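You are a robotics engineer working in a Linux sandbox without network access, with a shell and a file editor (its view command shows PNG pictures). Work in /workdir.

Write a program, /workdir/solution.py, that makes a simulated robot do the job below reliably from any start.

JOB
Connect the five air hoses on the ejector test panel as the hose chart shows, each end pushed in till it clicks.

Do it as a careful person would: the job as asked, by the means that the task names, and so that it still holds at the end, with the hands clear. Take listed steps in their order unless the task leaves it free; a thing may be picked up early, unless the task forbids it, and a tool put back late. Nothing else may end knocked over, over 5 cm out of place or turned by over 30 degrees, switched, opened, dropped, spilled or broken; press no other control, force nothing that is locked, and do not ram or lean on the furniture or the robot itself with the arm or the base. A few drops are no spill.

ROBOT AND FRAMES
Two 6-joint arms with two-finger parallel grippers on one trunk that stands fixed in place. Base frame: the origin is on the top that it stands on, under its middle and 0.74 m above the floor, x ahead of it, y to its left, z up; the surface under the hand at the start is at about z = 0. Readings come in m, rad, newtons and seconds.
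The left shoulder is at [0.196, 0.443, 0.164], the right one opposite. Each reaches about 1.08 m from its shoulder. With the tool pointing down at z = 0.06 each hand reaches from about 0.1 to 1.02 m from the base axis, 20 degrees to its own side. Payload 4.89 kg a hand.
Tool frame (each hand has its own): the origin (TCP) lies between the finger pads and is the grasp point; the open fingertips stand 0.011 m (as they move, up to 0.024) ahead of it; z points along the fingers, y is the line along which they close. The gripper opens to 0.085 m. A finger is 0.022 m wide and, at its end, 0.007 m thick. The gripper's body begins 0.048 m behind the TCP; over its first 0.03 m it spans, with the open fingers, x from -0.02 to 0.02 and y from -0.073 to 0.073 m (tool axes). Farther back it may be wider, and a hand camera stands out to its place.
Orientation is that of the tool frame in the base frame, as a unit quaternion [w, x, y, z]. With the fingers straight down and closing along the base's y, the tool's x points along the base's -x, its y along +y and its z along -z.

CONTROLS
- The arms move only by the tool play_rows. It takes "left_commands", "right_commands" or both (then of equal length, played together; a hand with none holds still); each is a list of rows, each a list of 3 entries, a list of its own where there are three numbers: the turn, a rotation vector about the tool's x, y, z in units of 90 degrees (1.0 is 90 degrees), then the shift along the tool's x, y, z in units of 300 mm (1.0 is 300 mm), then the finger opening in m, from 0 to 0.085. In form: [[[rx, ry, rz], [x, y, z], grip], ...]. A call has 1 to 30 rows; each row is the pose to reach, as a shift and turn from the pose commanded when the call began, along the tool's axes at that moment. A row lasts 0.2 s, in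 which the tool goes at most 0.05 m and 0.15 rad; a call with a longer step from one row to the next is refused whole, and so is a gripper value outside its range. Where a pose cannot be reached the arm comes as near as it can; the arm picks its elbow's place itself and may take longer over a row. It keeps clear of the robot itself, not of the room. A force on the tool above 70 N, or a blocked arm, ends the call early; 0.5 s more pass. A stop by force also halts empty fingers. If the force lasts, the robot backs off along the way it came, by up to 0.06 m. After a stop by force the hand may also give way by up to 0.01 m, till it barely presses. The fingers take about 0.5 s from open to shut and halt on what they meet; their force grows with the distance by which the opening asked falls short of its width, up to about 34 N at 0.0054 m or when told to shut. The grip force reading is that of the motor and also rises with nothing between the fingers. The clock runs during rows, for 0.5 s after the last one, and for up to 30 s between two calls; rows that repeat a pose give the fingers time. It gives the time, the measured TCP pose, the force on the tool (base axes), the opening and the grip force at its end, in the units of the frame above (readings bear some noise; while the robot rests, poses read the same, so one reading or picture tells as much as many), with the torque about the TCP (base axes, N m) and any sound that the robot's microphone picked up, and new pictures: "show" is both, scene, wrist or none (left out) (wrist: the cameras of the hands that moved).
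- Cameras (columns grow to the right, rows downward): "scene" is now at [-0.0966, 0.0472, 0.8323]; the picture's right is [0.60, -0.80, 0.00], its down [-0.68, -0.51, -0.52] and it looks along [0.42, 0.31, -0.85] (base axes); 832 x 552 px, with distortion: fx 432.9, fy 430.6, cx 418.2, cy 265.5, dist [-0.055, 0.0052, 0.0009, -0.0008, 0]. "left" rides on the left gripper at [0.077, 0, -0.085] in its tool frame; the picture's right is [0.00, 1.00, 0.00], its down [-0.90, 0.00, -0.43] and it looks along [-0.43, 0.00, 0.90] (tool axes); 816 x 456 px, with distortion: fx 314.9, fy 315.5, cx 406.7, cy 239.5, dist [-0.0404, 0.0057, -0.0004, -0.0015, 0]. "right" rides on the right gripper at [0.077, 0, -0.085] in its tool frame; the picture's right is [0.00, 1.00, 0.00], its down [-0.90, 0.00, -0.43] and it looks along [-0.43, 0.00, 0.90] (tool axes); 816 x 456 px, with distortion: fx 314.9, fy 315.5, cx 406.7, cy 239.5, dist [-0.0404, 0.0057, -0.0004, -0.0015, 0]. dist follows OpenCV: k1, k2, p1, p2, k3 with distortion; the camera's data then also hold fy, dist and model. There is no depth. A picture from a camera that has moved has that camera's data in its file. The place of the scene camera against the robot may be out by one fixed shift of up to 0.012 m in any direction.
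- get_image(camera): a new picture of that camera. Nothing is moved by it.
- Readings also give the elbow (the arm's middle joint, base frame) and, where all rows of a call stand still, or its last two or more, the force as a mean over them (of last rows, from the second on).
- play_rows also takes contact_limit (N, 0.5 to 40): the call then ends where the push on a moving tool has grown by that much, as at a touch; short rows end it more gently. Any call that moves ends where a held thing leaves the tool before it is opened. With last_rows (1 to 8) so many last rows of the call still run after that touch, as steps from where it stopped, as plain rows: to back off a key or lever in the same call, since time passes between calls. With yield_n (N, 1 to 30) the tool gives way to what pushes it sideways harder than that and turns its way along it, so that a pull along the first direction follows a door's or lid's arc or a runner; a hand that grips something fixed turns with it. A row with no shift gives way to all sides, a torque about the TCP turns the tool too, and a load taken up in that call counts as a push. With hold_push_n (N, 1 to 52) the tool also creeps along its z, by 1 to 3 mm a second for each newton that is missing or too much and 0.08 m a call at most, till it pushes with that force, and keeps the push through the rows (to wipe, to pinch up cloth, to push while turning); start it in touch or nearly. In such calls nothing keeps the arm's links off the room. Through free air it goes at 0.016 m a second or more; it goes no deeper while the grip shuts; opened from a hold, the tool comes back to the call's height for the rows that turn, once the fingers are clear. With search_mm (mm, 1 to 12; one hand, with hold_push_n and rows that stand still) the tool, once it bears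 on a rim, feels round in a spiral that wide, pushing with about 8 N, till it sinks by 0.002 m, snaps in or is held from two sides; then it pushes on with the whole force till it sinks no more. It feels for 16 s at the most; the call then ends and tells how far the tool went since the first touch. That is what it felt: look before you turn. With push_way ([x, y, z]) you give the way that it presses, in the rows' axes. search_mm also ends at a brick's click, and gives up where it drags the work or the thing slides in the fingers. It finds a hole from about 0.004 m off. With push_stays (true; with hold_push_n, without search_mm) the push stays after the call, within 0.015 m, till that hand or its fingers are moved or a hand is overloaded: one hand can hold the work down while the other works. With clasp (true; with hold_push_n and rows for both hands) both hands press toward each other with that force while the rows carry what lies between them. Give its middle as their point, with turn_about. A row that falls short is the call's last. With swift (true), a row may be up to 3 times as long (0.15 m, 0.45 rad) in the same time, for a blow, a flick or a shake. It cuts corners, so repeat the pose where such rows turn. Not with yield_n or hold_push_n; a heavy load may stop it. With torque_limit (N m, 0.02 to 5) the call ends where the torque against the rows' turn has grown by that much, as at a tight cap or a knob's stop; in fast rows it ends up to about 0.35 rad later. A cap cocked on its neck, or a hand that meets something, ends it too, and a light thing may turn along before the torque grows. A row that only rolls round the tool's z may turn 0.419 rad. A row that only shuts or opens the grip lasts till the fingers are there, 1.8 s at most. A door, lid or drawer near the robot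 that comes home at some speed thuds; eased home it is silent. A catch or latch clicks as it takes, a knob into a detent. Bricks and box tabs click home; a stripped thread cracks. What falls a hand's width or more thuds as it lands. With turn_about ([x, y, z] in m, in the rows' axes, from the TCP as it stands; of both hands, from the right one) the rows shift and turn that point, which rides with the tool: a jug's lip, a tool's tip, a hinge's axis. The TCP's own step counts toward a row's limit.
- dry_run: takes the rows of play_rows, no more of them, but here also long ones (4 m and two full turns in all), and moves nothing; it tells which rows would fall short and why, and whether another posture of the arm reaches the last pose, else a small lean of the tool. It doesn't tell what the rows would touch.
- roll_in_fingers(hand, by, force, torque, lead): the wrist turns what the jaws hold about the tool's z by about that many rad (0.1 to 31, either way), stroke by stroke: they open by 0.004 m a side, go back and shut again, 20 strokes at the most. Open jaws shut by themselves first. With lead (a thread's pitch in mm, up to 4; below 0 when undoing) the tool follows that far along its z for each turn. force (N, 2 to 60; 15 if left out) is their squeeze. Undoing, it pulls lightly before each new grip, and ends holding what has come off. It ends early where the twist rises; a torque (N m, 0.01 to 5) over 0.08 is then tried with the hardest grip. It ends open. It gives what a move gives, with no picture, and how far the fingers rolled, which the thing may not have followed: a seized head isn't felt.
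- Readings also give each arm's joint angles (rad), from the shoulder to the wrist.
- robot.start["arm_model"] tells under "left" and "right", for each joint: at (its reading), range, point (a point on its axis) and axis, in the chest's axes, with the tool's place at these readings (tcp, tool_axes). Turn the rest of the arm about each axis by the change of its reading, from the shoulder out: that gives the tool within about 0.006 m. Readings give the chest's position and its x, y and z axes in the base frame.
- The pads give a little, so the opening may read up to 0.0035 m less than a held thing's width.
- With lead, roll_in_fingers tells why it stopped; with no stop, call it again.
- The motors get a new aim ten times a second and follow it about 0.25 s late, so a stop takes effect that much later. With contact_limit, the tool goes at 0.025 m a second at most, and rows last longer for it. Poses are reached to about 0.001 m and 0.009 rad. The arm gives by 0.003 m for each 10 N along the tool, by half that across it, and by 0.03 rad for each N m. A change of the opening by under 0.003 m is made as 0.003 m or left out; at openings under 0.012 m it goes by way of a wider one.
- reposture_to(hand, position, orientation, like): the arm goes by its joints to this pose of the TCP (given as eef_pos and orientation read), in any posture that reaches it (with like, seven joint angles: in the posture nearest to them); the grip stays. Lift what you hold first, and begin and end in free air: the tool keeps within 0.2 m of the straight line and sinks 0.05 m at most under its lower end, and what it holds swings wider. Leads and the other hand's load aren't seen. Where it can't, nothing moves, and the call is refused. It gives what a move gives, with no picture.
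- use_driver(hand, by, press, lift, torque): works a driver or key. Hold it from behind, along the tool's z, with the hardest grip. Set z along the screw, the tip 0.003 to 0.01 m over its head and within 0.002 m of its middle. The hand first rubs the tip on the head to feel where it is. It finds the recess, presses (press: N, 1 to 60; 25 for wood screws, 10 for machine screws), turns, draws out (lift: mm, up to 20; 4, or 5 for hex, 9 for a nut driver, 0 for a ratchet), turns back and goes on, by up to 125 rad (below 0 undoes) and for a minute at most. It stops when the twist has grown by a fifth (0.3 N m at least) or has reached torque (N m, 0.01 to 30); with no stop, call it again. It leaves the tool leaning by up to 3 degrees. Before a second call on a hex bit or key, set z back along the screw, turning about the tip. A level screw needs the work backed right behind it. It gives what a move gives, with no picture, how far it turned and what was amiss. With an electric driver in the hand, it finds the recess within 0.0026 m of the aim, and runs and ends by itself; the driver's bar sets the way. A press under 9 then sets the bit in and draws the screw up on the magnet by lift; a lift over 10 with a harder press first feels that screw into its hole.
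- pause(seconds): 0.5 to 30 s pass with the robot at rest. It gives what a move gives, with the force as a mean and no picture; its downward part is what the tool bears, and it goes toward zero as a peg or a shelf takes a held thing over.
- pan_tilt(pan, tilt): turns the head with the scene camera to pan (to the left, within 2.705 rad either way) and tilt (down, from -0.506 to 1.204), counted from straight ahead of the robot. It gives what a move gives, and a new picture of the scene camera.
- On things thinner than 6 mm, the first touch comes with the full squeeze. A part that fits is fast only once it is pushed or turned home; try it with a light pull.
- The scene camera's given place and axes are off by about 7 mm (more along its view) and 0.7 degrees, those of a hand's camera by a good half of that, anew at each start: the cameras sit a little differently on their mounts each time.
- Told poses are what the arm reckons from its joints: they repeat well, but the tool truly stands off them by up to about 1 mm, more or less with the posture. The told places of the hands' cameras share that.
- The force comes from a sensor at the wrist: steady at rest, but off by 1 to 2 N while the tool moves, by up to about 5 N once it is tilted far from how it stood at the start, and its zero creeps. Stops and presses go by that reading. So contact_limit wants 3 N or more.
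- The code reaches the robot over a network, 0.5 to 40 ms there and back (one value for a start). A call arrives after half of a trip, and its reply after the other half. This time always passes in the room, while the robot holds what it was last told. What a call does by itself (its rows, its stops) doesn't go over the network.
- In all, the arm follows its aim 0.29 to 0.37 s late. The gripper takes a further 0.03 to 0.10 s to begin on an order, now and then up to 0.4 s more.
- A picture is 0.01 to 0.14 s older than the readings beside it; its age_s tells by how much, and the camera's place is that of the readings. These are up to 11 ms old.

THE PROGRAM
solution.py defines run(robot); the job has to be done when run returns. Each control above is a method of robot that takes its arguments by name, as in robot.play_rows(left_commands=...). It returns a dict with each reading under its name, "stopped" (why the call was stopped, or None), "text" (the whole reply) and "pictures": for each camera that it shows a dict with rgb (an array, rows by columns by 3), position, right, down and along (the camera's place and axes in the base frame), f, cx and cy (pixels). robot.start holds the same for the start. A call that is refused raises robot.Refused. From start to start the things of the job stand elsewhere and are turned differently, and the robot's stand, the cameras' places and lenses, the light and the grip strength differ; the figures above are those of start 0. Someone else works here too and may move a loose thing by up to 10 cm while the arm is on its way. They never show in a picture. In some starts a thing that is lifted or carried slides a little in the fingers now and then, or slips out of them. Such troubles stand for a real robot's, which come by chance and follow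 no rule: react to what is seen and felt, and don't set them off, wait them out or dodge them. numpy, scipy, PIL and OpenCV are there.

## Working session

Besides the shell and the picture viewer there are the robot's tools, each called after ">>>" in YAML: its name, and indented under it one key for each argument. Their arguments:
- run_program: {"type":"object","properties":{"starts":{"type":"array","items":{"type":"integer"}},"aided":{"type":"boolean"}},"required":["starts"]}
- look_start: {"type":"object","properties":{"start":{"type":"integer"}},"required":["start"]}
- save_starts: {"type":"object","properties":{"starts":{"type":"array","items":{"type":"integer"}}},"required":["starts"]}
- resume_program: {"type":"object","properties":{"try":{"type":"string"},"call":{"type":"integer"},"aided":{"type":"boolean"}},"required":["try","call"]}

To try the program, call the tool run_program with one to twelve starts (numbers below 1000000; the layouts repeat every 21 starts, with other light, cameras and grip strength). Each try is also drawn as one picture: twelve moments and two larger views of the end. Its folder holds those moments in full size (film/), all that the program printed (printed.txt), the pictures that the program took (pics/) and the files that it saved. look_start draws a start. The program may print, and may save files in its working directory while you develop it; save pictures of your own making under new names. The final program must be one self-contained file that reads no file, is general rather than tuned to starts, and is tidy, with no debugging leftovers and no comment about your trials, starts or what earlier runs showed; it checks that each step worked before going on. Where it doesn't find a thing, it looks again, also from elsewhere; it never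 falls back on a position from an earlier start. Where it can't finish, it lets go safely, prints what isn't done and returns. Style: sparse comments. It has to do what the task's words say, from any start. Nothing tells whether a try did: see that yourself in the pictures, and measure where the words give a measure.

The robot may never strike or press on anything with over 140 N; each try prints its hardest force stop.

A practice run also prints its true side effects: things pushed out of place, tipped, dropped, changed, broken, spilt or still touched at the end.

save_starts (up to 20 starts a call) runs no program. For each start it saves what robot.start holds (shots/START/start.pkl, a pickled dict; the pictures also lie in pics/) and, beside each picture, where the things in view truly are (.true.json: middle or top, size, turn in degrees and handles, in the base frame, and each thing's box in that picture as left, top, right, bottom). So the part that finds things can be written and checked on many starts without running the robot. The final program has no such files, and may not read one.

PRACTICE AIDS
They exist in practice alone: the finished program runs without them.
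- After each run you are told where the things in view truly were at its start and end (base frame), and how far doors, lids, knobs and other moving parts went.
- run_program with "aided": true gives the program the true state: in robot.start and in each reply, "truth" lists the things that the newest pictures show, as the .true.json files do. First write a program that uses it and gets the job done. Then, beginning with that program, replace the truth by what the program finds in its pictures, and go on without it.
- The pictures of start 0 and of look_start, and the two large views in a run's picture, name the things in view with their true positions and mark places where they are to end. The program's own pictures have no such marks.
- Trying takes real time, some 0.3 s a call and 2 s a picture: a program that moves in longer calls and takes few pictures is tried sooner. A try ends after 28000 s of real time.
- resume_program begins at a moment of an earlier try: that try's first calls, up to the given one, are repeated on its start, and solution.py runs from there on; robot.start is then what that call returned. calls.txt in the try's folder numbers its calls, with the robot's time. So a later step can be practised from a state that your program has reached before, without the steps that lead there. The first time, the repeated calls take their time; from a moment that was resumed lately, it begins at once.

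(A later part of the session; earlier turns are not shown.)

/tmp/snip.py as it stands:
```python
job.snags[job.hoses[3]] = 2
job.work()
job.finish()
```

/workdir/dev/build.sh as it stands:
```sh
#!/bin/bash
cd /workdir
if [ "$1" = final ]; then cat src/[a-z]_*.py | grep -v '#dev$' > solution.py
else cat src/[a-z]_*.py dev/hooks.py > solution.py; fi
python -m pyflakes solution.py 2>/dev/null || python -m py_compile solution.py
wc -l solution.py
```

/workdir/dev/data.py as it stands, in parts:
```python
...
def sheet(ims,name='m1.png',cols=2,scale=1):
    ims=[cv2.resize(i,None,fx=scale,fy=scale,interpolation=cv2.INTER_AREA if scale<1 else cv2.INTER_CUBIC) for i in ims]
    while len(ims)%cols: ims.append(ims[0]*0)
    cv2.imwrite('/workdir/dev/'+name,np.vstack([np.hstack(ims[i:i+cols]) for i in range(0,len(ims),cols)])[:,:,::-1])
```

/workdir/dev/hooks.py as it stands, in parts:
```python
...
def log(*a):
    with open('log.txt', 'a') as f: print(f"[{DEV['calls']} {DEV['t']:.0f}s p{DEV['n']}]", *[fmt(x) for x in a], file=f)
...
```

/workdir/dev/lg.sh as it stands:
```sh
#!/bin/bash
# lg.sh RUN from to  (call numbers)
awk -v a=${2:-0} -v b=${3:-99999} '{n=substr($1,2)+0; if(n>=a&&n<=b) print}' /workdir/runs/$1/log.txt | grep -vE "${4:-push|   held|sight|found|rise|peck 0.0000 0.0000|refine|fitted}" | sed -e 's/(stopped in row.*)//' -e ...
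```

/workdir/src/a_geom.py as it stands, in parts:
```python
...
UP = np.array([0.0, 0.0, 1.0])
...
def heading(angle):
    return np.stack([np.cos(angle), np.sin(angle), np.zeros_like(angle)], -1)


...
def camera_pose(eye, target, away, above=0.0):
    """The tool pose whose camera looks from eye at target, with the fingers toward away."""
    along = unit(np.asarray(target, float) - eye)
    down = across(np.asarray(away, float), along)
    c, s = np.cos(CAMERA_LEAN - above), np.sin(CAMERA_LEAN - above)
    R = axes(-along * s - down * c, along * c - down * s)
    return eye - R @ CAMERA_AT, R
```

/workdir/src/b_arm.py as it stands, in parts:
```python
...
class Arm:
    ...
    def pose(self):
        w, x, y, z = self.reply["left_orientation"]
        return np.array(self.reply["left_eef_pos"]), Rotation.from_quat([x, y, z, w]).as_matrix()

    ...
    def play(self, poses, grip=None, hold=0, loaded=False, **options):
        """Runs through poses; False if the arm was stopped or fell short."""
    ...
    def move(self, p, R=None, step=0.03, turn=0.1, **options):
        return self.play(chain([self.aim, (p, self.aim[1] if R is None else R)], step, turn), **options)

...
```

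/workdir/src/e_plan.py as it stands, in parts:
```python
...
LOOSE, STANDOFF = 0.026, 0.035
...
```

>>> run_program:
  starts: [15,20,10,11]
  aided: true

```text
start 15: the program ran to its end; ended at 1531 s after 857 calls; force stops 0; side effects: none; picture: runs/026_start15/film.png
truly, at the start (base frame, m): black hose middle [0.22, 0.78, 0.004]; black hose end middle [0.352, 0.805, 0.007], turned -79.0 degrees; blue hose middle [0.226, 0.697, 0.004]; blue hose end middle [0.36, 0.691, 0.006], turned -94.0 degrees; yellow hose middle [0.313, 0.77, 0.007]; yellow hose end middle [0.198, 0.839, 0.007], turned -116.0 degrees; yellow hose end middle [0.426, 0.696, 0.007], turned -125.0 degrees; blue hose middle [0.205, 0.162, 0.004]; blue hose end middle [0.079, 0.208, 0.006], turned -109.0 degrees; blue hose end middle [0.334, 0.122, 0.006], turned -109.0 degrees; yellow hose middle [0.268, 0.204, 0.004]; yellow hose end middle [0.134, 0.205, 0.007], turned -89.0 degrees; yellow hose end middle [0.403, 0.208, 0.007], turned -89.0 degrees; hose chart middle [0.592, 0.452, 0.133], turned -90.0 degrees; yellow cloth middle [0.294, -0.137, 0.021], its own corners [[0.333, -0.096, 0.055], [0.243, -0.061, 0.03], [0.244, -0.195, 0.005], [0.332, -0.23, 0.014]], 29% lying open; laundry tray middle [0.226, -0.205, 0.015], turned -90.0 degrees
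truly, at the end (base frame, m): black hose middle [0.332, 0.505, 0.143]; black hose end middle [0.344, 0.537, 0.073], turned 94.0 degrees; black hose end middle [0.319, 0.454, 0.07], turned 10.0 degrees; blue hose middle [0.286, 0.545, 0.126]; blue hose end middle [0.27, 0.476, 0.07], turned -20.0 degrees; blue hose end middle [0.295, 0.589, 0.063], turned 13.0 degrees; yellow hose middle [0.226, 0.533, 0.137]; yellow hose end middle [0.221, 0.477, 0.069], turned 109.0 degrees; yellow hose end middle [0.224, 0.588, 0.064], turned 1.0 degrees; blue hose middle [0.278, 0.371, 0.137]; blue hose end middle [0.271, 0.429, 0.07], turned -180.0 degrees; blue hose end middle [0.294, 0.318, 0.064], turned 4.0 degrees; yellow hose middle [0.22, 0.375, 0.137]; yellow hose end middle [0.221, 0.429, 0.069], turned 61.0 degrees; yellow hose end middle [0.225, 0.318, 0.064], turned -180.0 degrees; yellow cloth middle [0.294, -0.137, 0.021], its own corners [[0.333, -0.096, 0.055], [0.243, -0.061, 0.03], [0.244, -0.195, 0.005], [0.332, -0.23, 0.014]], 29% lying open
the yellow end clicked in LEFT BACK
the yellow end clicked in 1B
the blue end clicked in LEFT OUT
the free end of the hose in LEFT OUT cannot be brought to 1A
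the blue end clicked in 1A
the blue end clicked in LEFT OUT
the black end clicked in P
the black hose caught on something
the black end clicked in AIR
the yellow end clicked in RIGHT BACK
the yellow end clicked in 2B
the blue end clicked in RIGHT OUT
the free end of the hose in RIGHT OUT cannot be brought to 2A
the blue end clicked in RIGHT OUT
the blue end clicked in 2A
the free end of the hose in 2A cannot be brought to RIGHT OUT
the blue end clicked in RIGHT OUT
the blue end clicked in 2A
all five hoses are connected

start 20: the program ran to its end; ended at 1357 s after 730 calls; force stops 0; side effects: none; picture: runs/026_start20/film.png
truly, at the start (base frame, m): black hose middle [0.4, 0.782, 0.004]; black hose end middle [0.267, 0.799, 0.007], turned -96.0 degrees; black hose end middle [0.534, 0.771, 0.007], turned -96.0 degrees; blue hose middle [0.26, 0.657, 0.007]; blue hose end middle [0.131, 0.692, 0.006], turned -104.0 degrees; blue hose end middle [0.39, 0.621, 0.012], turned -107.0 degrees; yellow hose middle [0.361, 0.713, 0.004]; yellow hose end middle [0.23, 0.744, 0.006], turned -100.0 degrees; yellow hose end middle [0.491, 0.68, 0.006], turned -107.0 degrees; blue hose middle [0.361, 0.138, 0.004]; blue hose end middle [0.229, 0.162, 0.006], turned -99.0 degrees; blue hose end middle [0.494, 0.12, 0.006], turned -99.0 degrees; yellow hose middle [0.306, 0.231, 0.004]; yellow hose end middle [0.173, 0.213, 0.007], turned -81.0 degrees; yellow hose end middle [0.438, 0.254, 0.007], turned -81.0 degrees; yellow cloth middle [0.294, -0.137, 0.021], its own corners [[0.333, -0.096, 0.055], [0.243, -0.061, 0.03], [0.244, -0.195, 0.005], [0.333, -0.23, 0.014]], 29% lying open
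truly, at the end (base frame, m): black hose middle [0.329, 0.494, 0.144]; black hose end middle [0.343, 0.539, 0.073], turned 158.0 degrees; black hose end middle [0.32, 0.453, 0.069], turned -164.0 degrees; blue hose middle [0.288, 0.528, 0.135]; blue hose end middle [0.295, 0.587, 0.063], turned -93.0 degrees; blue hose end middle [0.269, 0.477, 0.069], turned -31.0 degrees; yellow hose middle [0.224, 0.548, 0.129]; yellow hose end middle [0.225, 0.589, 0.064], turned -107.0 degrees; yellow hose end middle [0.22, 0.477, 0.07], turned 117.0 degrees; blue hose middle [0.284, 0.374, 0.137]; blue hose end middle [0.295, 0.318, 0.063], turned 55.0 degrees; blue hose end middle [0.271, 0.428, 0.07], turned -127.0 degrees; yellow hose middle [0.222, 0.377, 0.137]; yellow hose end middle [0.221, 0.429, 0.07], turned 31.0 degrees; yellow hose end middle [0.225, 0.318, 0.063], turned 163.0 degrees; yellow cloth middle [0.294, -0.137, 0.021], its own corners [[0.333, -0.096, 0.055], [0.243, -0.061, 0.03], [0.244, -0.195, 0.005], [0.333, -0.23, 0.014]], 29% lying open
held by this end, the yellow hose would fall out of reach
the yellow end clicked in 1B
the yellow end clicked in LEFT BACK
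the blue end clicked in 1A
the blue end clicked in LEFT OUT
the black end clicked in AIR
the black end clicked in P
the yellow end clicked in RIGHT BACK
the yellow end clicked in 2B
the blue end clicked in RIGHT OUT
the free end of the hose in RIGHT OUT cannot be brought to 2A
the blue end clicked in RIGHT OUT
the blue end clicked in 2A
the blue end clicked in RIGHT OUT
all five hoses are connected

start 10: the program ran to its end; ended at 963 s after 546 calls; force stops 0; side effects: none; picture: runs/026_start10/film.png
truly, at the start (base frame, m): black hose middle [0.502, 0.662, 0.007]; black hose end middle [0.372, 0.63, 0.007], turned -70.0 degrees; black hose end middle [0.634, 0.69, 0.007], turned -81.0 degrees; blue hose middle [0.326, 0.672, 0.004]; blue hose end middle [0.201, 0.721, 0.006], turned -109.0 degrees; blue hose end middle [0.451, 0.624, 0.007], turned -114.0 degrees; yellow hose middle [0.327, 0.613, 0.004]; yellow hose end middle [0.2, 0.657, 0.007], turned -108.0 degrees; yellow hose end middle [0.456, 0.574, 0.007], turned -108.0 degrees; blue hose middle [0.345, 0.128, 0.004]; blue hose end middle [0.211, 0.131, 0.006], turned -90.0 degrees; blue hose end middle [0.48, 0.131, 0.006], turned -90.0 degrees; yellow hose middle [0.404, 0.166, 0.004]; yellow hose end middle [0.273, 0.195, 0.007], turned -101.0 degrees; yellow hose end middle [0.536, 0.142, 0.007], turned -101.0 degrees; yellow cloth middle [0.344, -0.187, 0.021], its own corners [[0.382, -0.146, 0.055], [0.292, -0.112, 0.03], [0.294, -0.246, 0.005], [0.382, -0.28, 0.014]], 29% lying open
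truly, at the end (base frame, m): black hose middle [0.387, 0.443, 0.144]; black hose end middle [0.369, 0.403, 0.069], turned -72.0 degrees; black hose end middle [0.394, 0.488, 0.074], turned -99.0 degrees; blue hose middle [0.329, 0.483, 0.137]; blue hose end middle [0.344, 0.538, 0.064], turned -150.0 degrees; blue hose end middle [0.32, 0.427, 0.07], turned -144.0 degrees; yellow hose middle [0.276, 0.483, 0.137]; yellow hose end middle [0.27, 0.426, 0.07], turned -1.0 degrees; yellow hose end middle [0.275, 0.537, 0.063], turned 11.0 degrees; blue hose middle [0.336, 0.329, 0.134]; blue hose end middle [0.344, 0.267, 0.064], turned -39.0 degrees; blue hose end middle [0.32, 0.38, 0.07], turned -48.0 degrees; yellow hose middle [0.28, 0.325, 0.136]; yellow hose end middle [0.27, 0.379, 0.069], turned -16.0 degrees; yellow hose end middle [0.275, 0.268, 0.063], turned 78.0 degrees; yellow cloth middle [0.344, -0.187, 0.021], its own corners [[0.382, -0.146, 0.055], [0.292, -0.112, 0.03], [0.294, -0.246, 0.005], [0.382, -0.28, 0.014]], 29% lying open
the yellow end clicked in 1B
the yellow end clicked in LEFT BACK
the yellow end clicked in 2B
the yellow end clicked in RIGHT BACK
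the blue end clicked in LEFT OUT
the blue end clicked in 1A
the blue end clicked in RIGHT OUT
the blue end clicked in 2A
the black end clicked in P
the black end clicked in AIR
all five hoses are connected

start 11: the program ran to its end; ended at 1203 s after 649 calls; force stops 0; side effects: none; picture: runs/026_start11/film.png
truly, at the start (base frame, m): black hose middle [0.285, 0.745, 0.004]; black hose end middle [0.153, 0.766, 0.007], turned -98.0 degrees; black hose end middle [0.419, 0.729, 0.007], turned -98.0 degrees; blue hose middle [0.28, 0.666, 0.004]; blue hose end middle [0.147, 0.649, 0.006], turned -81.0 degrees; blue hose end middle [0.413, 0.689, 0.006], turned -81.0 degrees; yellow hose middle [0.338, 0.615, 0.004]; yellow hose end middle [0.206, 0.589, 0.007], turned -78.0 degrees; yellow hose end middle [0.469, 0.647, 0.007], turned -78.0 degrees; blue hose middle [0.318, 0.084, 0.004]; blue hose end middle [0.185, 0.104, 0.006], turned -97.0 degrees; blue hose end middle [0.452, 0.071, 0.006], turned -97.0 degrees; yellow hose middle [0.296, 0.184, 0.004]; yellow hose end middle [0.163, 0.206, 0.007], turned -98.0 degrees; yellow hose end middle [0.429, 0.167, 0.007], turned -98.0 degrees; yellow cloth middle [0.344, -0.187, 0.021], its own corners [[0.382, -0.146, 0.055], [0.292, -0.112, 0.03], [0.294, -0.246, 0.005], [0.382, -0.28, 0.014]], 29% lying open
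truly, at the end (base frame, m): black hose middle [0.382, 0.441, 0.144]; black hose end middle [0.37, 0.402, 0.07], turned 87.0 degrees; black hose end middle [0.392, 0.488, 0.074], turned -25.0 degrees; blue hose middle [0.338, 0.325, 0.136]; blue hose end middle [0.345, 0.268, 0.063], turned 48.0 degrees; blue hose end middle [0.32, 0.379, 0.07], turned -7.0 degrees; yellow hose middle [0.276, 0.481, 0.136]; yellow hose end middle [0.27, 0.426, 0.069], turned 80.0 degrees; yellow hose end middle [0.274, 0.537, 0.063], turned 4.0 degrees; blue hose middle [0.331, 0.485, 0.137]; blue hose end middle [0.345, 0.537, 0.064], turned 78.0 degrees; blue hose end middle [0.32, 0.427, 0.069], turned -100.0 degrees; yellow hose middle [0.271, 0.314, 0.135]; yellow hose end middle [0.27, 0.378, 0.07], turned 118.0 degrees; yellow hose end middle [0.274, 0.267, 0.063], turned 151.0 degrees; yellow cloth middle [0.344, -0.187, 0.021], its own corners [[0.382, -0.146, 0.055], [0.292, -0.112, 0.03], [0.294, -0.246, 0.005], [0.382, -0.28, 0.014]], 29% lying open
the yellow end clicked in 1B
the free end of the hose in 1B cannot be brought to LEFT BACK
the yellow end clicked in LEFT BACK
the yellow end clicked in 1B
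the yellow end clicked in RIGHT BACK
the yellow end clicked in 2B
the blue end clicked in 2A
the blue end clicked in RIGHT OUT
the blue end clicked in 1A
the blue end clicked in LEFT OUT
the black end clicked in AIR
the black end clicked in P
all five hoses are connected
```

```bash
cd /workdir; for r in 026_start15 026_start20 026_start11; do echo == $r; dev/lg.sh $r 0 9999 | grep -E "STEP|flop|plan second|SETBACK|replug|pop|FORCE|arc" | cut -c1-150; done
```

```text
== 026_start15
[13 24s p6] STEP (yellow, (1B, LEFT BACK)) None 0
[40 93s p15]   flop 76.0000 now None None best (LEFT BACK, 31) 1.1981
[46 105s p17]   flop 78.0000 now (LEFT BACK, 31) 1.1975 best (LEFT BACK, 31) 1.1975
[69 136s p19] STEP (yellow, (1B, LEFT BACK)) LEFT BACK 0
[75 148s p22]   plan second 1.6023 out 27.0221 0.1756
[79 157s p24]   plan second 1.4820 out 26.8926 0.1779
[121 222s p31]   arc [0.1372 0.7524 2.5935]
[121 222s p31] STEP (blue, (1A, LEFT OUT)) None 0
[146 285s p40]   flop 16.0000 now None None best (LEFT OUT, 11) 4.3254
[153 306s p42]   flop 0.0000 now (LEFT OUT, 11) 3.4191 best (1A, 10) 3.2523
[177 339s p44] STEP (blue, (1A, LEFT OUT)) LEFT OUT 0
[183 349s p47]   plan second 5.7120 out 114.9093 0.1713
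[187 357s p49]   plan second 6.2531 out 115.0097 0.1707
[187 357s p49] SETBACK the free end of the hose in LEFT OUT cannot be brought to 1A
[189 360s p49] STEP (blue, (1A, LEFT OUT)) LEFT OUT 2
[189 360s p49]   replug out 108.3806 way -45.0000 outlook 0.8397
[201 380s p53]       !! None (heard: pop) [0.3024 0.5781 0.1015] F [ 0.9 -0.5 -1.3] M [0.12 0.18 0.06]
[207 401s p55]   flop -18.0000 now None None best (1A, 10) 0.8679
[213 411s p57]   flop -18.0000 now (1A, 10) 0.8679 best (1A, 10) 0.8679
[236 444s p59] STEP (blue, (1A, LEFT OUT)) 1A 0
[242 454s p62]   plan second 0.4394 out 83.3028 0.1715
[246 464s p64]   plan second 0.5471 out 83.4284 0.1706
[284 519s p71]   arc [-1.1755  0.4504  1.4196]
[284 519s p71] STEP (black, (P, AIR)) None 0
[310 583s p80]   flop 30.0000 now None None best (P, 26) 3.1945
[317 603s p82]   flop 28.0000 now (P, 26) 3.5172 best (P, 26) 3.5172
[367 668s p84] STEP (black, (P, AIR)) P 0
[373 676s p87]   plan second 2.5234 out -70.5010 0.1741
[378 691s p89]   plan second 2.3739 out -71.3266 0.1755
[387 705s p91] SETBACK the black hose caught on something
[392 715s p91] STEP (black, (P, AIR)) P 1
[398 725s p94]   plan second 2.8825 out -69.4449 0.1679
[402 732s p96]   plan second 2.8290 out -69.4423 0.1697
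[462 833s p112]   arc [-0.998   0.6502 -0.7329]
[462 833s p112] STEP (yellow, (2B, RIGHT BACK)) None 0
[488 896s p121]   flop -72.0000 now None None best (RIGHT BACK, 8) 2.0945
[494 908s p123]   flop -76.0000 now (RIGHT BACK, 8) 1.9023 best (RIGHT BACK, 8) 1.9023
[515 937s p125] STEP (yellow, (2B, RIGHT BACK)) RIGHT BACK 0
[521 947s p128]   plan second 1.7674 out 18.3633 0.1673
[525 957s p130]   plan second 1.7909 out 18.2049 0.1668
[566 1015s p137]   arc [0.9202 0.845  0.5796]
[566 1015s p137] STEP (blue, (2A, RIGHT OUT)) None 0
[589 1069s p146]   flop -52.0000 now None None best (RIGHT OUT, 8) 2.6169
[595 1079s p148]   flop -46.0000 now (RIGHT OUT, 8) 2.6031 best (RIGHT OUT, 8) 2.6031
[619 1112s p150] STEP (blue, (2A, RIGHT OUT)) RIGHT OUT 0
[625 1122s p153]   plan second 5.8342 out 34.1754 0.1795
[629 1132s p155]   plan second 13.5724 out 34.0878 0.1796
[629 1132s p155] SETBACK the free end of the hose in RIGHT OUT cannot be brought to 2A
[631 1134s p155] STEP (blue, (2A, RIGHT OUT)) RIGHT OUT 2
[631 1134s p155]   replug out 32.9009 way -75.0000 outlook 3.6122
[644 1156s p159]       !! None (heard: pop) [0.2983 0.3064 0.1026] F [ 0.6 -1.2 -1.7] M [0.24 0.18 0.04]
[650 1176s p161]   flop -74.0000 now None None best (RIGHT OUT, 6) 3.2867
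[656 1188s p163]   flop -76.0000 now (RIGHT OUT, 6) 3.2485 best (RIGHT OUT, 6) 3.2485
[680 1221s p165] STEP (blue, (2A, RIGHT OUT)) RIGHT OUT 0
[686 1231s p168]   plan second 3.9477 out -14.8649 0.1780
[690 1241s p170]   plan second 4.1757 out -15.1359 0.1782
[725 1295s p174]       !! None (heard: pop) [0.3066 0.4076 0.2103] F [-1.1 -0.2 -0.5] M [ 0.11 -0.03  0.03]
[731 1304s p177]   arc [-99.0834 -12.7327  -5.7962]
[739 1319s p181] STEP (blue, (2A, RIGHT OUT)) 2A 0
[745 1329s p184]   plan second None out -121.5414 0.1410
[745 1329s p184] SETBACK the free end of the hose in 2A cannot be brought to RIGHT OUT
[746 1332s p184] STEP (blue, (2A, RIGHT OUT)) 2A 2
[746 1332s p184]   replug out -110.9865 way -45.0000 outlook 7.7096
[759 1354s p188]       !! None (heard: pop) [0.278  0.418  0.1062] F [ 0.2 -1.3 -1.5] M [0.28 0.14 0.04]
[765 1373s p190]   flop 66.0000 now None None best (RIGHT OUT, 23) 3.7520
[772 1394s p192]   flop 66.0000 now (RIGHT OUT, 23) 3.7520 best (RIGHT OUT, 23) 3.7520
[794 1425s p194] STEP (blue, (2A, RIGHT OUT)) RIGHT OUT 0
[800 1434s p197]   plan second 3.7125 out -48.9107 0.1074
[804 1443s p199]   plan second 3.6794 out -48.5122 0.1091
[846 1511s p206]   arc [ 0.7049  0.3534 -1.0162]
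== 026_start20
[13 25s p6] STEP (yellow, (1B, LEFT BACK)) None 0
[38 84s p15]   flop 16.0000 now None None best (LEFT BACK, 18) 6.0599
[45 104s p17]   flop 0.0000 now (LEFT BACK, 18) 6.4526 best (1B, 11) 5.2890
[45 104s p17] SETBACK held by this end, the yellow hose would fall out of reach
[74 179s p17] STEP (yellow, (1B, LEFT BACK)) None 1
[100 245s p26]   flop 8.0000 now None None best (1B, 11) 5.9981
[106 260s p28]   flop -2.0000 now (1B, 11) 5.1938 best (1B, 11) 5.1938
[128 291s p30] STEP (yellow, (1B, LEFT BACK)) 1B 0
[134 304s p33]   plan second 1.1285 out 109.3753 0.1736
[139 317s p35]   plan second 1.2351 out 109.1550 0.1743
[177 375s p42]   arc [ 0.5818 -0.425   0.4667]
[177 375s p42] STEP (blue, (1A, LEFT OUT)) None 0
[201 438s p50]   flop 60.0000 now None None best (1A, 27) 1.8878
[207 448s p52]   flop 62.0000 now (1A, 27) 1.8551 best (1A, 27) 1.8551
[228 478s p54] STEP (blue, (1A, LEFT OUT)) 1A 0
[234 484s p57]   plan second 1.2307 out -32.0469 0.1712
[239 498s p59]   plan second 1.2387 out -32.1129 0.1719
[280 562s p66]   arc [-0.687   0.4598  0.6591]
[280 562s p66] STEP (black, (P, AIR)) None 0
[315 641s p80]   flop 26.0000 now None None best (AIR, 26) 1.2389
[321 652s p82]   flop 26.0000 now (AIR, 26) 1.2389 best (AIR, 26) 1.2389
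[342 682s p84] STEP (black, (P, AIR)) AIR 0
[348 692s p87]   plan second 0.4190 out -73.4917 0.1654
[353 705s p89]   plan second 0.4263 out -73.3644 0.1662
[392 765s p96]   arc [ 0.337   1.3032 -1.1673]
[392 765s p96] STEP (yellow, (2B, RIGHT BACK)) None 0
[417 832s p105]   flop -72.0000 now None None best (RIGHT BACK, 7) 1.8527
[423 845s p107]   flop -70.0000 now (RIGHT BACK, 7) 1.8615 best (RIGHT BACK, 7) 1.8615
[445 876s p109] STEP (yellow, (2B, RIGHT BACK)) RIGHT BACK 0
[451 885s p112]   plan second 2.7713 out 0.2228 0.1636
[455 894s p114]   plan second 2.7647 out 0.1853 0.1642
[496 954s p121]   arc [-0.8079  0.6905  0.1359]
[496 954s p121] STEP (blue, (2A, RIGHT OUT)) None 0
[522 1012s p130]   flop -74.0000 now None None best (RIGHT OUT, 10) 2.8918
[528 1023s p132]   flop -70.0000 now (RIGHT OUT, 10) 2.8546 best (RIGHT OUT, 10) 2.8546
[550 1055s p134] STEP (blue, (2A, RIGHT OUT)) RIGHT OUT 0
[556 1066s p137]   plan second 5.5085 out 31.0250 0.1759
[560 1075s p139]   plan second 12.5666 out 30.8316 0.1771
[560 1075s p139] SETBACK the free end of the hose in RIGHT OUT cannot be brought to 2A
[562 1079s p139] STEP (blue, (2A, RIGHT OUT)) RIGHT OUT 2
[562 1079s p139]   replug out 32.6055 way -75.0000 outlook 3.9134
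[575 1100s p143]       !! None (heard: pop) [0.2998 0.3067 0.0999] F [ 0.7 -1.9 -0.5] M [ 0.21  0.07 -0.05]
[581 1121s p145]   flop -74.0000 now None None best (RIGHT OUT, 6) 3.5764
[587 1133s p147]   flop -70.0000 now (RIGHT OUT, 6) 3.6831 best (RIGHT OUT, 6) 3.6831
[610 1166s p149] STEP (blue, (2A, RIGHT OUT)) RIGHT OUT 0
[616 1175s p152]   plan second 4.3784 out -12.6969 0.1776
[620 1186s p154]   plan second 4.6450 out -12.5747 0.1791
[655 1240s p158]       !! None (heard: pop) [0.3337 0.408  0.21  ] F [-0.1 -0.6 -0.4] M [ 0.05  0.01 -0.05]
[661 1249s p161]   arc [-139.8151   38.5505   18.0541]
[669 1265s p165] STEP (blue, (2A, RIGHT OUT)) 2A 0
[675 1275s p168]   plan second 1.5578 out -125.0606 0.1382
[679 1284s p170]   plan second 1.6265 out -125.1876 0.1387
[719 1340s p177]   arc [ 0.5741 -0.0912  0.8117]
== 026_start11
[13 26s p6] STEP (yellow, (1B, LEFT BACK)) None 0
[40 97s p15]   flop 14.0000 now None None best (1B, 9) 1.1561
[46 113s p17]   flop 14.0000 now (1B, 9) 1.1561 best (1B, 9) 1.1561
[94 180s p19] STEP (yellow, (1B, LEFT BACK)) 1B 0
[100 191s p22]   plan second 8.6431 out -148.0606 0.1699
[100 191s p22] SETBACK the free end of the hose in 1B cannot be brought to LEFT BACK
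[101 194s p22] STEP (yellow, (1B, LEFT BACK)) 1B 2
[101 194s p22]   replug out -152.6246 way -45.0000 outlook 1.7411
[113 213s p26]       !! None (heard: pop) [0.2795 0.4149 0.1062] F [ 1.4 -0.8 -1.4] M [0.12 0.17 0.  ]
[119 234s p28]   flop 62.0000 now None None best (LEFT BACK, 31) 1.8417
[126 256s p30]   flop 52.0000 now (LEFT BACK, 31) 3.3174 best (LEFT BACK, 31) 3.3174
[151 290s p32] STEP (yellow, (1B, LEFT BACK)) LEFT BACK 0
[157 301s p35]   plan second 1.0995 out 8.4599 0.1793
[161 312s p37]   plan second 1.1097 out 8.3833 0.1806
[203 375s p44]   arc [-0.1376 -0.3123  0.6993]
[203 375s p44] STEP (yellow, (2B, RIGHT BACK)) None 0
[229 440s p53]   flop -36.0000 now None None best (RIGHT BACK, 5) 2.6939
[235 452s p55]   flop -36.0000 now (RIGHT BACK, 5) 2.6939 best (RIGHT BACK, 5) 2.6939
[259 485s p57] STEP (yellow, (2B, RIGHT BACK)) RIGHT BACK 0
[265 496s p60]   plan second 1.6137 out 18.2267 0.1716
[270 508s p62]   plan second 2.3327 out 18.2483 0.1727
[310 567s p69]   arc [-1.302  -0.343   0.5523]
[310 567s p69] STEP (blue, (1A, LEFT OUT)) None 0
[337 643s p78]   flop 72.0000 now None None best (2A, 25) 0.6573
[343 657s p80]   flop 70.0000 now (2A, 25) 0.6764 best (2A, 25) 0.6764
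[364 686s p82] STEP (blue, (2A, RIGHT OUT)) 2A 0
[370 696s p85]   plan second 0.5242 out -39.8440 0.1721
[375 708s p87]   plan second 0.4822 out -39.9334 0.1734
[414 763s p94]   arc [ 0.1029 -0.0547  2.0113]
[414 763s p94] STEP (blue, (1A, LEFT OUT)) None 0
[446 846s p106]   flop -78.0000 now None None best (1A, 16) 1.1584
[453 862s p108]   flop -78.0000 now (1A, 16) 1.1584 best (1A, 16) 1.1584
[475 893s p110] STEP (blue, (1A, LEFT OUT)) 1A 0
[481 901s p113]   plan second 0.5921 out 78.6813 0.1607
[486 913s p115]   plan second 0.6232 out 78.6327 0.1611
[524 969s p122]   arc [0.7439 0.5043 2.2413]
[524 969s p122] STEP (black, (P, AIR)) None 0
[552 1050s p131]   flop 88.0000 now None None best (P, 22) 1.4569
[558 1065s p133]   flop 56.0000 now (P, 22) 5.7127 best (AIR, 24) 0.9446
[565 1078s p135]   flop 52.0000 now (AIR, 24) 0.9276 best (AIR, 24) 0.9276
[588 1110s p137] STEP (black, (P, AIR)) AIR 0
[594 1119s p140]   plan second 0.7291 out -63.3565 0.1715
[598 1130s p142]   plan second 0.7246 out -63.2467 0.1727
[638 1186s p149]   arc [-0.1951  1.2286 -0.2248]
```

```bash
cd /workdir; dev/lg.sh 026_start15 690 731 "push|sight|found|refine|fitted" | cut -c1-220; echo; dev/lg.sh 026_start15 317 392 "sight|found|refine|fitted" | cut -c1-200
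```

```text
[690 1241s p170]   plan second 4.1757 out -15.1359 0.1782
[690 1241s p170]   grip 0.0618 [0.4619 0.2635 0.037 ] lean 0.6100 depth 0.0095 skew 0.0000 roll [ 0.415  -0.8209  0.3922] back [ 0.415  -0.8209  0.3922]
[692 1243s p171]   standoff [0.4663 0.272  0.0164] [ 0.5408 -0.1216 -0.8323] (0.9815, 0.9815, 0.1273) err [0.3 0.  0.4] yaw -13/-144.0 tilt 33.7/34
[692 1243s p171]   standoff alone [0.4644 0.2765 0.0122] [ 0.5285 -0.1011 -0.8429] 1.0000 err [-1.6  4.5 -3.8] yaw -11/-144.0 tilt 32.6/34
[697 1251s p171]   closed 0.0127 38.6000 [ 0.73 -1.56 -1.17] [-0.0007  0.0005 -0.0001]
[697 1251s p171]   hold ([-0.0007  0.      0.0228], 0.6060)
[698 1251s p172]    held err [-0.2  0.6  0.1] yaw -13/-143.0 tilt 33.4/34
[699 1254s p172]       carry [0.4301 0.2844 0.0792] [ 0.57  0.26 -0.83] 1.0399
[700 1258s p172]       carry [0.3824 0.3107 0.1221] [ 0.57  0.46 -0.73] 1.0341
[701 1260s p172]       carry [0.3751 0.3557 0.1222] [-0.53  0.86  0.67] 1.2122
[702 1263s p172]       carry [0.3316 0.3937 0.1214] [-0.93  1.66  1.47] 2.4045
[703 1267s p172]       carry [0.2807 0.4231 0.1223] [-0.43  1.36  1.07] 1.7831
[705 1268s p173]    held err [-0.6  0.6  0.1] yaw 135/-120.0 tilt 0.4/1 (true flop -61 reach 0.046 dz -0.058, true flop -69 reach 0.161 dz -0.065, true flop 133 reach 0.114 dz -0.065)
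[707 1270s p174]    held err [0.1 0.7 0.1] yaw -66/-120.0 tilt 0.2/2 (true flop -61 reach 0.046 dz -0.026, true flop -69 reach 0.161 dz -0.033, true flop 133 reach 0.114 dz -0.033)
[707 1270s p174]   seat 2A way -30.0000 mouth-port [-0.3808 -0.1972  0.2913]
[707 1270s p174]     peck 0.0000 0.0000
[721 1289s p174]       !! None (heard: snap) [0.281  0.4224 0.0885] F [-1.23  0.4  12.53] M [0.2  0.12 0.08]
[724 1293s p174]    rise 0 25 0.0007
[725 1295s p174]       !! None (heard: pop) [0.3066 0.4076 0.2103] F [-1.1 -0.2 -0.5] M [ 0.11 -0.03  0.03]
[731 1304s p177]   traced 0.9630 [0.1952 0.3059 0.0567] [-0.1818 -0.0318 -0.9828] err [ 0.2 -2.1 -0.3] yaw -170/-16.0 tilt 10.6/11
[731 1304s p177]   arc [-99.0834 -12.7327  -5.7962]

[317 603s p82]    held err [-0.8  0.1  0.3] yaw 19/1.0 tilt 0.4/4 (true flop 28 reach 0.168 dz -0.065) belief 2.1235
[317 603s p82]   flop 28.0000 now (P, 26) 3.5172 best (P, 26) 3.5172
[319 606s p83]    held err [-0.9  0.2  0.7] yaw 19/1.0 tilt 0.4/4 (true flop 28 reach 0.166 dz -0.069)
[321 609s p84]    held err [-1.5 -3.  -0.6] yaw 79/1.0 tilt 0.2/5 (true flop 29 reach 0.166 dz -0.064)
[321 609s p84]   seat P way 80.0000 mouth-port [ 0.2219 -0.8381  0.8885]
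[321 609s p84]     peck 0.0000 0.0000
[324 613s p84]      push [-0.1189 -0.148   1.5363] [ 0.07  0.15 -0.12] set()
[325 614s p84]      push [-0.2189  0.052  -0.0637] [0.09 0.22 0.12] set()
[326 616s p84]      push [-0.0189  0.252  -1.0637] [0.32 0.13 0.24] set()
[327 617s p84]      push [-0.0189  0.452  -1.3637] [ 0.05 -0.17  6.9 ] set()
[328 618s p84]      push [ 0.0811  0.652  -1.4637] [-0.19 -0.81 11.56] set()
[329 619s p84]     peck -0.0022 0.0000
[333 624s p84]      push [0.3631 0.6186 1.1363] [ 0.25 -0.18  0.06] set()
[334 625s p84]      push [ 0.5631  0.8186 -0.8637] [ 0.24 -0.19  0.25] set()
[335 627s p84]      push [ 0.1631  0.4186 -1.1637] [1.01 0.32 2.17] set()
[336 628s p84]      push [ 0.3631  0.4186 -1.3637] [-1.15  0.66  7.35] set()
[337 629s p84]      push [ 0.3631  0.5186 -1.3637] [-0.03 -0.72 11.8 ] set()
[338 630s p84]     peck 0.0022 0.0000
[342 635s p84]      push [ 0.2991 -0.0146  1.3363] [-0.06  0.16  0.31] set()
[343 636s p84]      push [0.3991 0.0854 0.6363] [0.   0.18 0.35] set()
[344 638s p84]      push [ 0.2991  0.1854 -1.1637] [-0.42  0.25  0.54] set()
[345 639s p84]      push [ 0.2991  0.2854 -1.2637] [-0.53  0.11  3.37] set()
[346 640s p84]      push [ 0.2991  0.3854 -1.4637] [-0.72 -0.3   7.38] set()
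[347 642s p84]      push [ 0.3991  0.5854 -1.6637] [-0.95 -0.76 11.39] set()
[348 643s p84]     peck -0.0044 0.0000
[352 648s p84]      push [-1.0549  0.6851  0.9363] [-0.23 -0.11  0.13] set()
[353 649s p84]      push [-1.1549  0.6851 -0.3637] [-0.18 -0.04  0.35] set()
[354 650s p84]      push [-0.2549  0.1851 -1.4637] [ 0.33 -0.25  1.28] set()
[355 652s p84]      push [-0.1549  0.3851 -2.1637] [-0.05 -0.54  2.86] set()
[356 653s p84]      push [-0.0549  0.2851 -3.0637] [-0.27 -1.    5.25] set()
[357 654s p84]      push [-0.2549  0.3851 -3.8637] [-0.48 -1.11  8.48] set()
[358 656s p84]      push [-0.2549  0.2851 -4.8637] [ 1.03 -0.04  9.08] set()
[359 657s p84]      push [-0.2549  0.2851 -5.2637] [ 1.35  0.06 11.15] set()
[360 658s p84]      push [-0.2549  0.4851 -5.7637] [-0.45 -1.42 12.34] set()
[361 660s p84]      push [-0.0549  0.5851 -6.2637] [-0.45  0.99 15.65] set()
[362 661s p84]      push [-0.3549  0.4851 -7.1637] [ 0.6   0.22 18.47] set()
[363 662s p84]       !! None (heard: snap) [0.3221 0.4721 0.0863] F [-1.7  -0.2  14.44] M [ 0.18 -0.37  0.67]
[363 662s p84]      push [-0.3549  0.3851 -9.5637] [ 1.37  0.26 12.12] {'snap'}
[366 666s p84]    rise 9 25 0.0054
[367 668s p84] STEP (black, (P, AIR)) P 0
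[373 676s p87]   traced 1.0000 [0.377  0.2896 0.0144] [ 0.2307 -0.4748 -0.8493] err [ 2.   2.6 -1.6] yaw -64/36.0 tilt 31.9/32
[373 676s p87]   plan second 2.5234 out -70.5010 0.1741
[378 691s p89]   plan second 2.3739 out -71.3266 0.1755
[378 691s p89]   grip 0.2089 [0.3757 0.2859 0.0387] lean 0.6100 depth 0.0095 skew 0.0000 roll [ 0.3051 -0.7945  0.525 ] back [ 0.3051 -0.7945  0.525 ]
[380 694s p90]   standoff [0.3743 0.2879 0.0149] [ 0.1871 -0.485  -0.8543] (0.8462, 0.5741, 0.8000) err [-0.7  0.9 -1.1] yaw -69/36.0 tilt 31.3/32
[385 701s p90]   closed 0.0127 38.7000 [-2.84 -1.1   6.08] [0.0007 0.0003 0.0003]
[385 701s p90]   hold ([0.0002 0.     0.0235], 0.6138)
[386 701s p91]    held err [-0.2  1.1 -0.8] yaw -69/36.0 tilt 31.3/32
[387 705s p91]       carry [0.3635 0.3373 0.0781] [ 3.04 -0.5  -7.38] 7.9972
[387 705s p91] SETBACK the black hose caught on something
[390 712s p91]    rise 0 25 0.0000
[392 715s p91] STEP (black, (P, AIR)) P 1
```

```bash
cd /workdir; export OMP_NUM_THREADS=1; sed -n 720,728p runs/026_start15/calls.txt; cat dev/sw.py; cat > /tmp/side.py <<'E'
def side_cam(eye, at):
    p, R = camera_pose(np.array(eye), np.array(at), [0, 0, -1.0])
    x, y, z, w = Rotation.from_matrix(R).as_quat()
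    robot.reposture_to(hand='right', position=p.tolist(), orientation=[w, x, y, z])
def shot(name):
    for cam in ('right', 'left'):
        cv2.imwrite(f"{cam}_{name}.png", robot.get_image(camera=cam)['pictures'][cam]['rgb'][:, :, ::-1])
    log('shot', name, arm.pose[0], arm.force, arm.heard)
E
cat /tmp/side.py > /tmp/snip.py; cat >> /tmp/snip.py <<'E'
side_cam([0.47, 0.12, 0.2], [0.3, 0.38, 0.12])
shot(0)
way = np.radians(-30)
p, R = arm.pose
arm.play([(p, R)], hold=1, loaded=True)
arm.play([], grip=LOOSE - 0.002, hold=2)
shot(1)
arm.move(p + 0.03 * heading(way) + 0.012 * UP, step=0.01)
shot(2)
for k in range(3, 8):
    arm.move(arm.aim[0] + 0.022 * UP, step=0.02)
    shot(k)
E
python dev/resume.py 026_start15 174 /tmp/snip.py
```

```text
720 1286.0 s play_rows
721 1287.3 s play_rows
722 1288.6 s play_rows
723 1289.7 s play_rows
724 1291.2 s play_rows
725 1292.7 s play_rows
726 1294.6 s play_rows
727 1296.5 s play_rows
728 1296.5 s get_image
from data import *
run=sys.argv[1]; ims=[]
box=[int(v) for v in os.environ.get('B','150,60,700,480').split(',')]
for n in sys.argv[2:]:
    s=cv2.imread(f'/workdir/runs/{run}/s_{int(n):03d}.png')[box[1]:box[3],box[0]:box[2],::-1]; w=cv2.imread(f'/workdir/runs/{run}/w_{int(n):03d}.png')[:,:,::-1]
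    s=cv2.resize(s,(int(s.shape[1]*456/s.shape[0]),456),interpolation=cv2.INTER_CUBIC); im=np.hstack([s,w[:,150:-150]]).copy(); cv2.putText(im,n,(5,20),0,0.7,(255,0,255),2); ims.append(im)
sheet(ims,cols=2,scale=0.75)
1806 solution.py
```

>>> resume_program:
  try: "026_start15"
  call: 722
  aided: true

```text
start 15: the program ran to its end; ended at 1302 s after 25 calls; force stops 0; side effects: none; picture: runs/027_start15/film.png
truly, at the start (base frame, m): black hose middle [0.22, 0.78, 0.004]; black hose end middle [0.352, 0.805, 0.007], turned -79.0 degrees; blue hose middle [0.226, 0.697, 0.004]; blue hose end middle [0.36, 0.691, 0.006], turned -94.0 degrees; yellow hose middle [0.313, 0.77, 0.007]; yellow hose end middle [0.198, 0.839, 0.007], turned -116.0 degrees; yellow hose end middle [0.426, 0.696, 0.007], turned -125.0 degrees; blue hose middle [0.205, 0.162, 0.004]; blue hose end middle [0.079, 0.208, 0.006], turned -109.0 degrees; blue hose end middle [0.334, 0.122, 0.006], turned -109.0 degrees; yellow hose middle [0.268, 0.204, 0.004]; yellow hose end middle [0.134, 0.205, 0.007], turned -89.0 degrees; yellow hose end middle [0.403, 0.208, 0.007], turned -89.0 degrees; hose chart middle [0.592, 0.452, 0.133], turned -90.0 degrees; yellow cloth middle [0.294, -0.137, 0.021], its own corners [[0.333, -0.096, 0.055], [0.243, -0.061, 0.03], [0.244, -0.195, 0.005], [0.332, -0.23, 0.014]], 29% lying open; laundry tray middle [0.226, -0.205, 0.015], turned -90.0 degrees
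truly, at the end (base frame, m): black hose middle [0.332, 0.504, 0.143]; black hose end middle [0.344, 0.537, 0.073], turned 94.0 degrees; black hose end middle [0.319, 0.454, 0.07], turned 8.0 degrees; blue hose middle [0.286, 0.545, 0.126]; blue hose end middle [0.27, 0.476, 0.07], turned -20.0 degrees; blue hose end middle [0.295, 0.589, 0.063], turned 13.0 degrees; yellow hose middle [0.226, 0.533, 0.137]; yellow hose end middle [0.221, 0.477, 0.069], turned 109.0 degrees; yellow hose end middle [0.224, 0.588, 0.064], turned 1.0 degrees; blue hose middle [0.239, 0.363, 0.13]; blue hose end middle [0.19, 0.308, 0.059], turned -18.0 degrees; blue hose end middle [0.27, 0.427, 0.07], turned -109.0 degrees; yellow hose middle [0.218, 0.376, 0.137]; yellow hose end middle [0.22, 0.429, 0.069], turned 61.0 degrees; yellow hose end middle [0.224, 0.318, 0.064], turned 178.0 degrees; yellow cloth middle [0.294, -0.137, 0.021], its own corners [[0.333, -0.096, 0.055], [0.243, -0.061, 0.03], [0.244, -0.195, 0.005], [0.332, -0.23, 0.014]], 29% lying open
```

```bash
cd /workdir/dev; cat ../runs/027_start15/log.txt | cut -c1-200; cat > rs.py <<'E'
from data import *
run=sys.argv[1]; ims=[]
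for n in sys.argv[2:]:
    im=np.hstack([cv2.imread(f'/workdir/runs/{run}/{c}_{n}.png')[:,a:b,::-1] for c,a,b in (('right',180,640),('left',200,620))]).copy(); cv2.putText(im,n,(5,20),0,0.7,(255,0,255),2); ims.append(im)
sheet(ims,cols=2,scale=0.9)
E
python rs.py 027_start15 0 1 2 3 4 5 6 7
```

```text
[0 0s p0] shot 0 [0.2809 0.4225 0.0885] [-1.23  0.4  12.53] set()
[1 1293s p0]       !! None (hardest press of base, trunk or arm so far: 126 N, stops so far: 1) [0.2807 0.4225 0.0878] F [ 1.85 -2.39 -0.36] M [ 0.   -0.04  0.12]
[2 1295s p0]       !! None (hardest press of base, trunk or arm so far: 126 N, stops so far: 1) [0.2807 0.4224 0.0878] F [-0.28 -0.71  0.1 ] M [0.11 0.   0.07]
[2 1295s p0] shot 1 [0.2807 0.4224 0.0878] [-0.28 -0.71  0.1 ] set()
[3 1296s p0]       !! None (hardest press of base, trunk or arm so far: 126 N, stops so far: 1) [0.3058 0.4083 0.0979] F [-2.9  0.3 -5.9] M [ 0.51 -0.08 -0.11]
[3 1296s p0] shot 2 [0.3058 0.4083 0.0979] [-2.9  0.3 -5.9] set()
[4 1298s p0]       !! None (heard: pop, hardest press of base, trunk or arm so far: 126 N, stops so far: 1) [0.3067 0.4077 0.1219] F [-1.1 -0.4 -0.3] M [ 0.12 -0.03  0.03]
[4 1298s p0] shot 3 [0.3067 0.4077 0.1219] [-1.1 -0.4 -0.3] {'pop'}
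[5 1299s p0]       !! None (hardest press of base, trunk or arm so far: 126 N, stops so far: 1) [0.3063 0.4077 0.1436] F [-0.8 -0.4 -0.3] M [0.14 0.   0.05]
[5 1299s p0] shot 4 [0.3063 0.4077 0.1436] [-0.8 -0.4 -0.3] {'pop'}
[6 1300s p0]       !! None (hardest press of base, trunk or arm so far: 126 N, stops so far: 1) [0.3063 0.4076 0.1656] F [-0.6 -0.5 -0.1] M [0.14 0.   0.04]
[6 1300s p0] shot 5 [0.3063 0.4076 0.1656] [-0.6 -0.5 -0.1] {'pop'}
[7 1301s p0]       !! None (hardest press of base, trunk or arm so far: 126 N, stops so far: 1) [0.3063 0.4076 0.188 ] F [-0.8 -0.1  0. ] M [ 0.09 -0.03  0.06]
[7 1301s p0] shot 6 [0.3063 0.4076 0.188 ] [-0.8 -0.1  0. ] {'pop'}
[8 1302s p0]       !! None (hardest press of base, trunk or arm so far: 126 N, stops so far: 1) [0.3065 0.4077 0.21  ] F [-0.5 -0.3  0.2] M [0.11 0.   0.06]
[8 1302s p0] shot 7 [0.3065 0.4077 0.21  ] [-0.5 -0.3  0.2] {'pop'}
```

View /workdir/dev/m1.png

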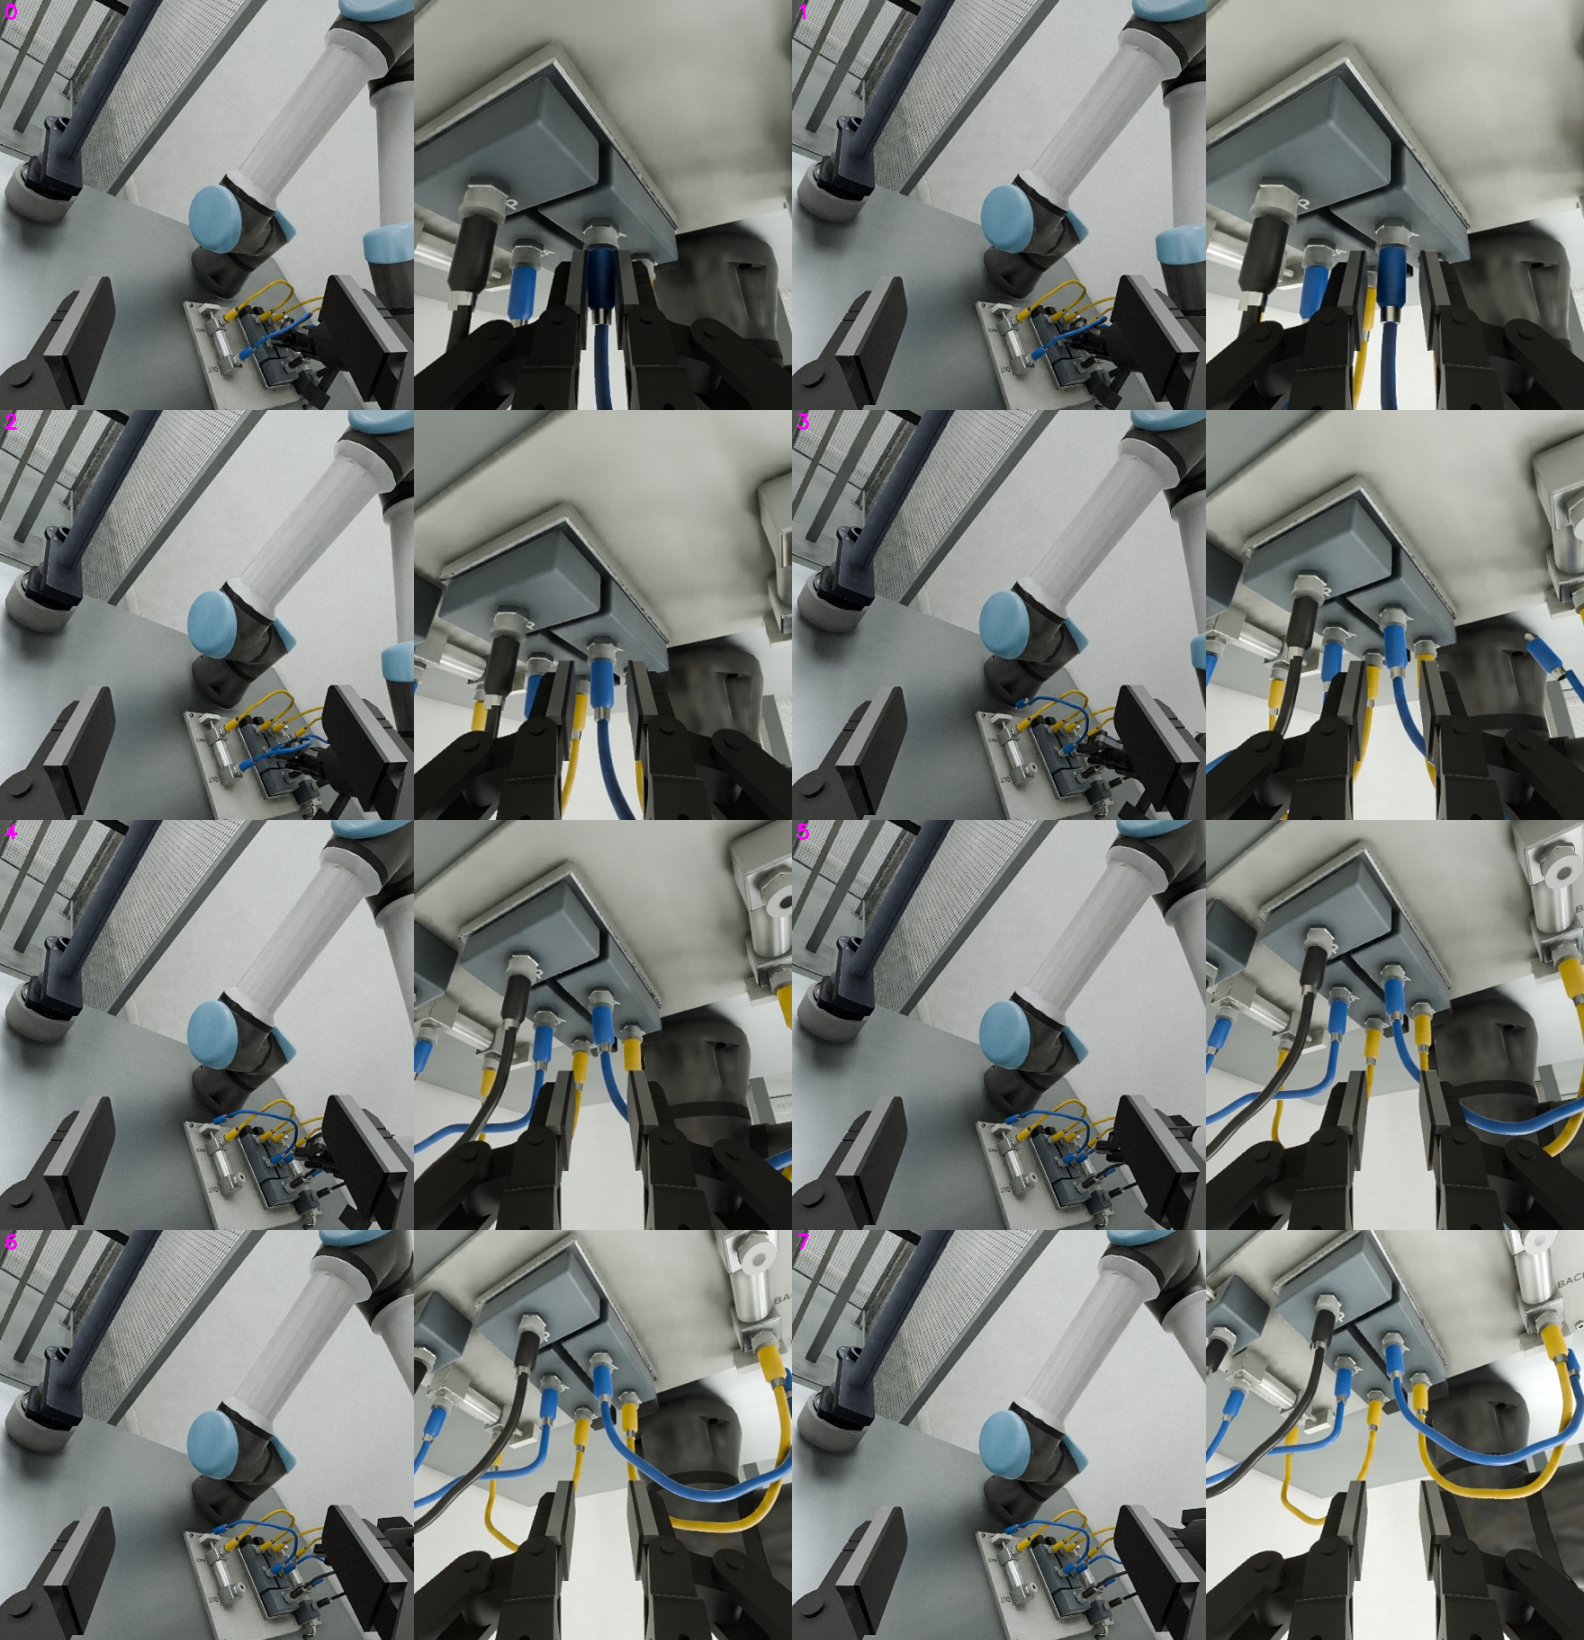

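```bash
cd /workdir/dev; grep -l hardest ../runs/0*/log.txt; python - <<'E'
from data import *
ims=[cv2.resize(cv2.imread(f'/workdir/runs/027_start15/right_{n}.png')[290:456,370:570,::-1],None,fx=4,fy=4,interpolation=cv2.INTER_CUBIC) for n in (0,1,2,3)]
sheet(ims)
E
```

```text
../runs/019_start20/log.txt
../runs/020_start4/log.txt
../runs/027_start15/log.txt
```

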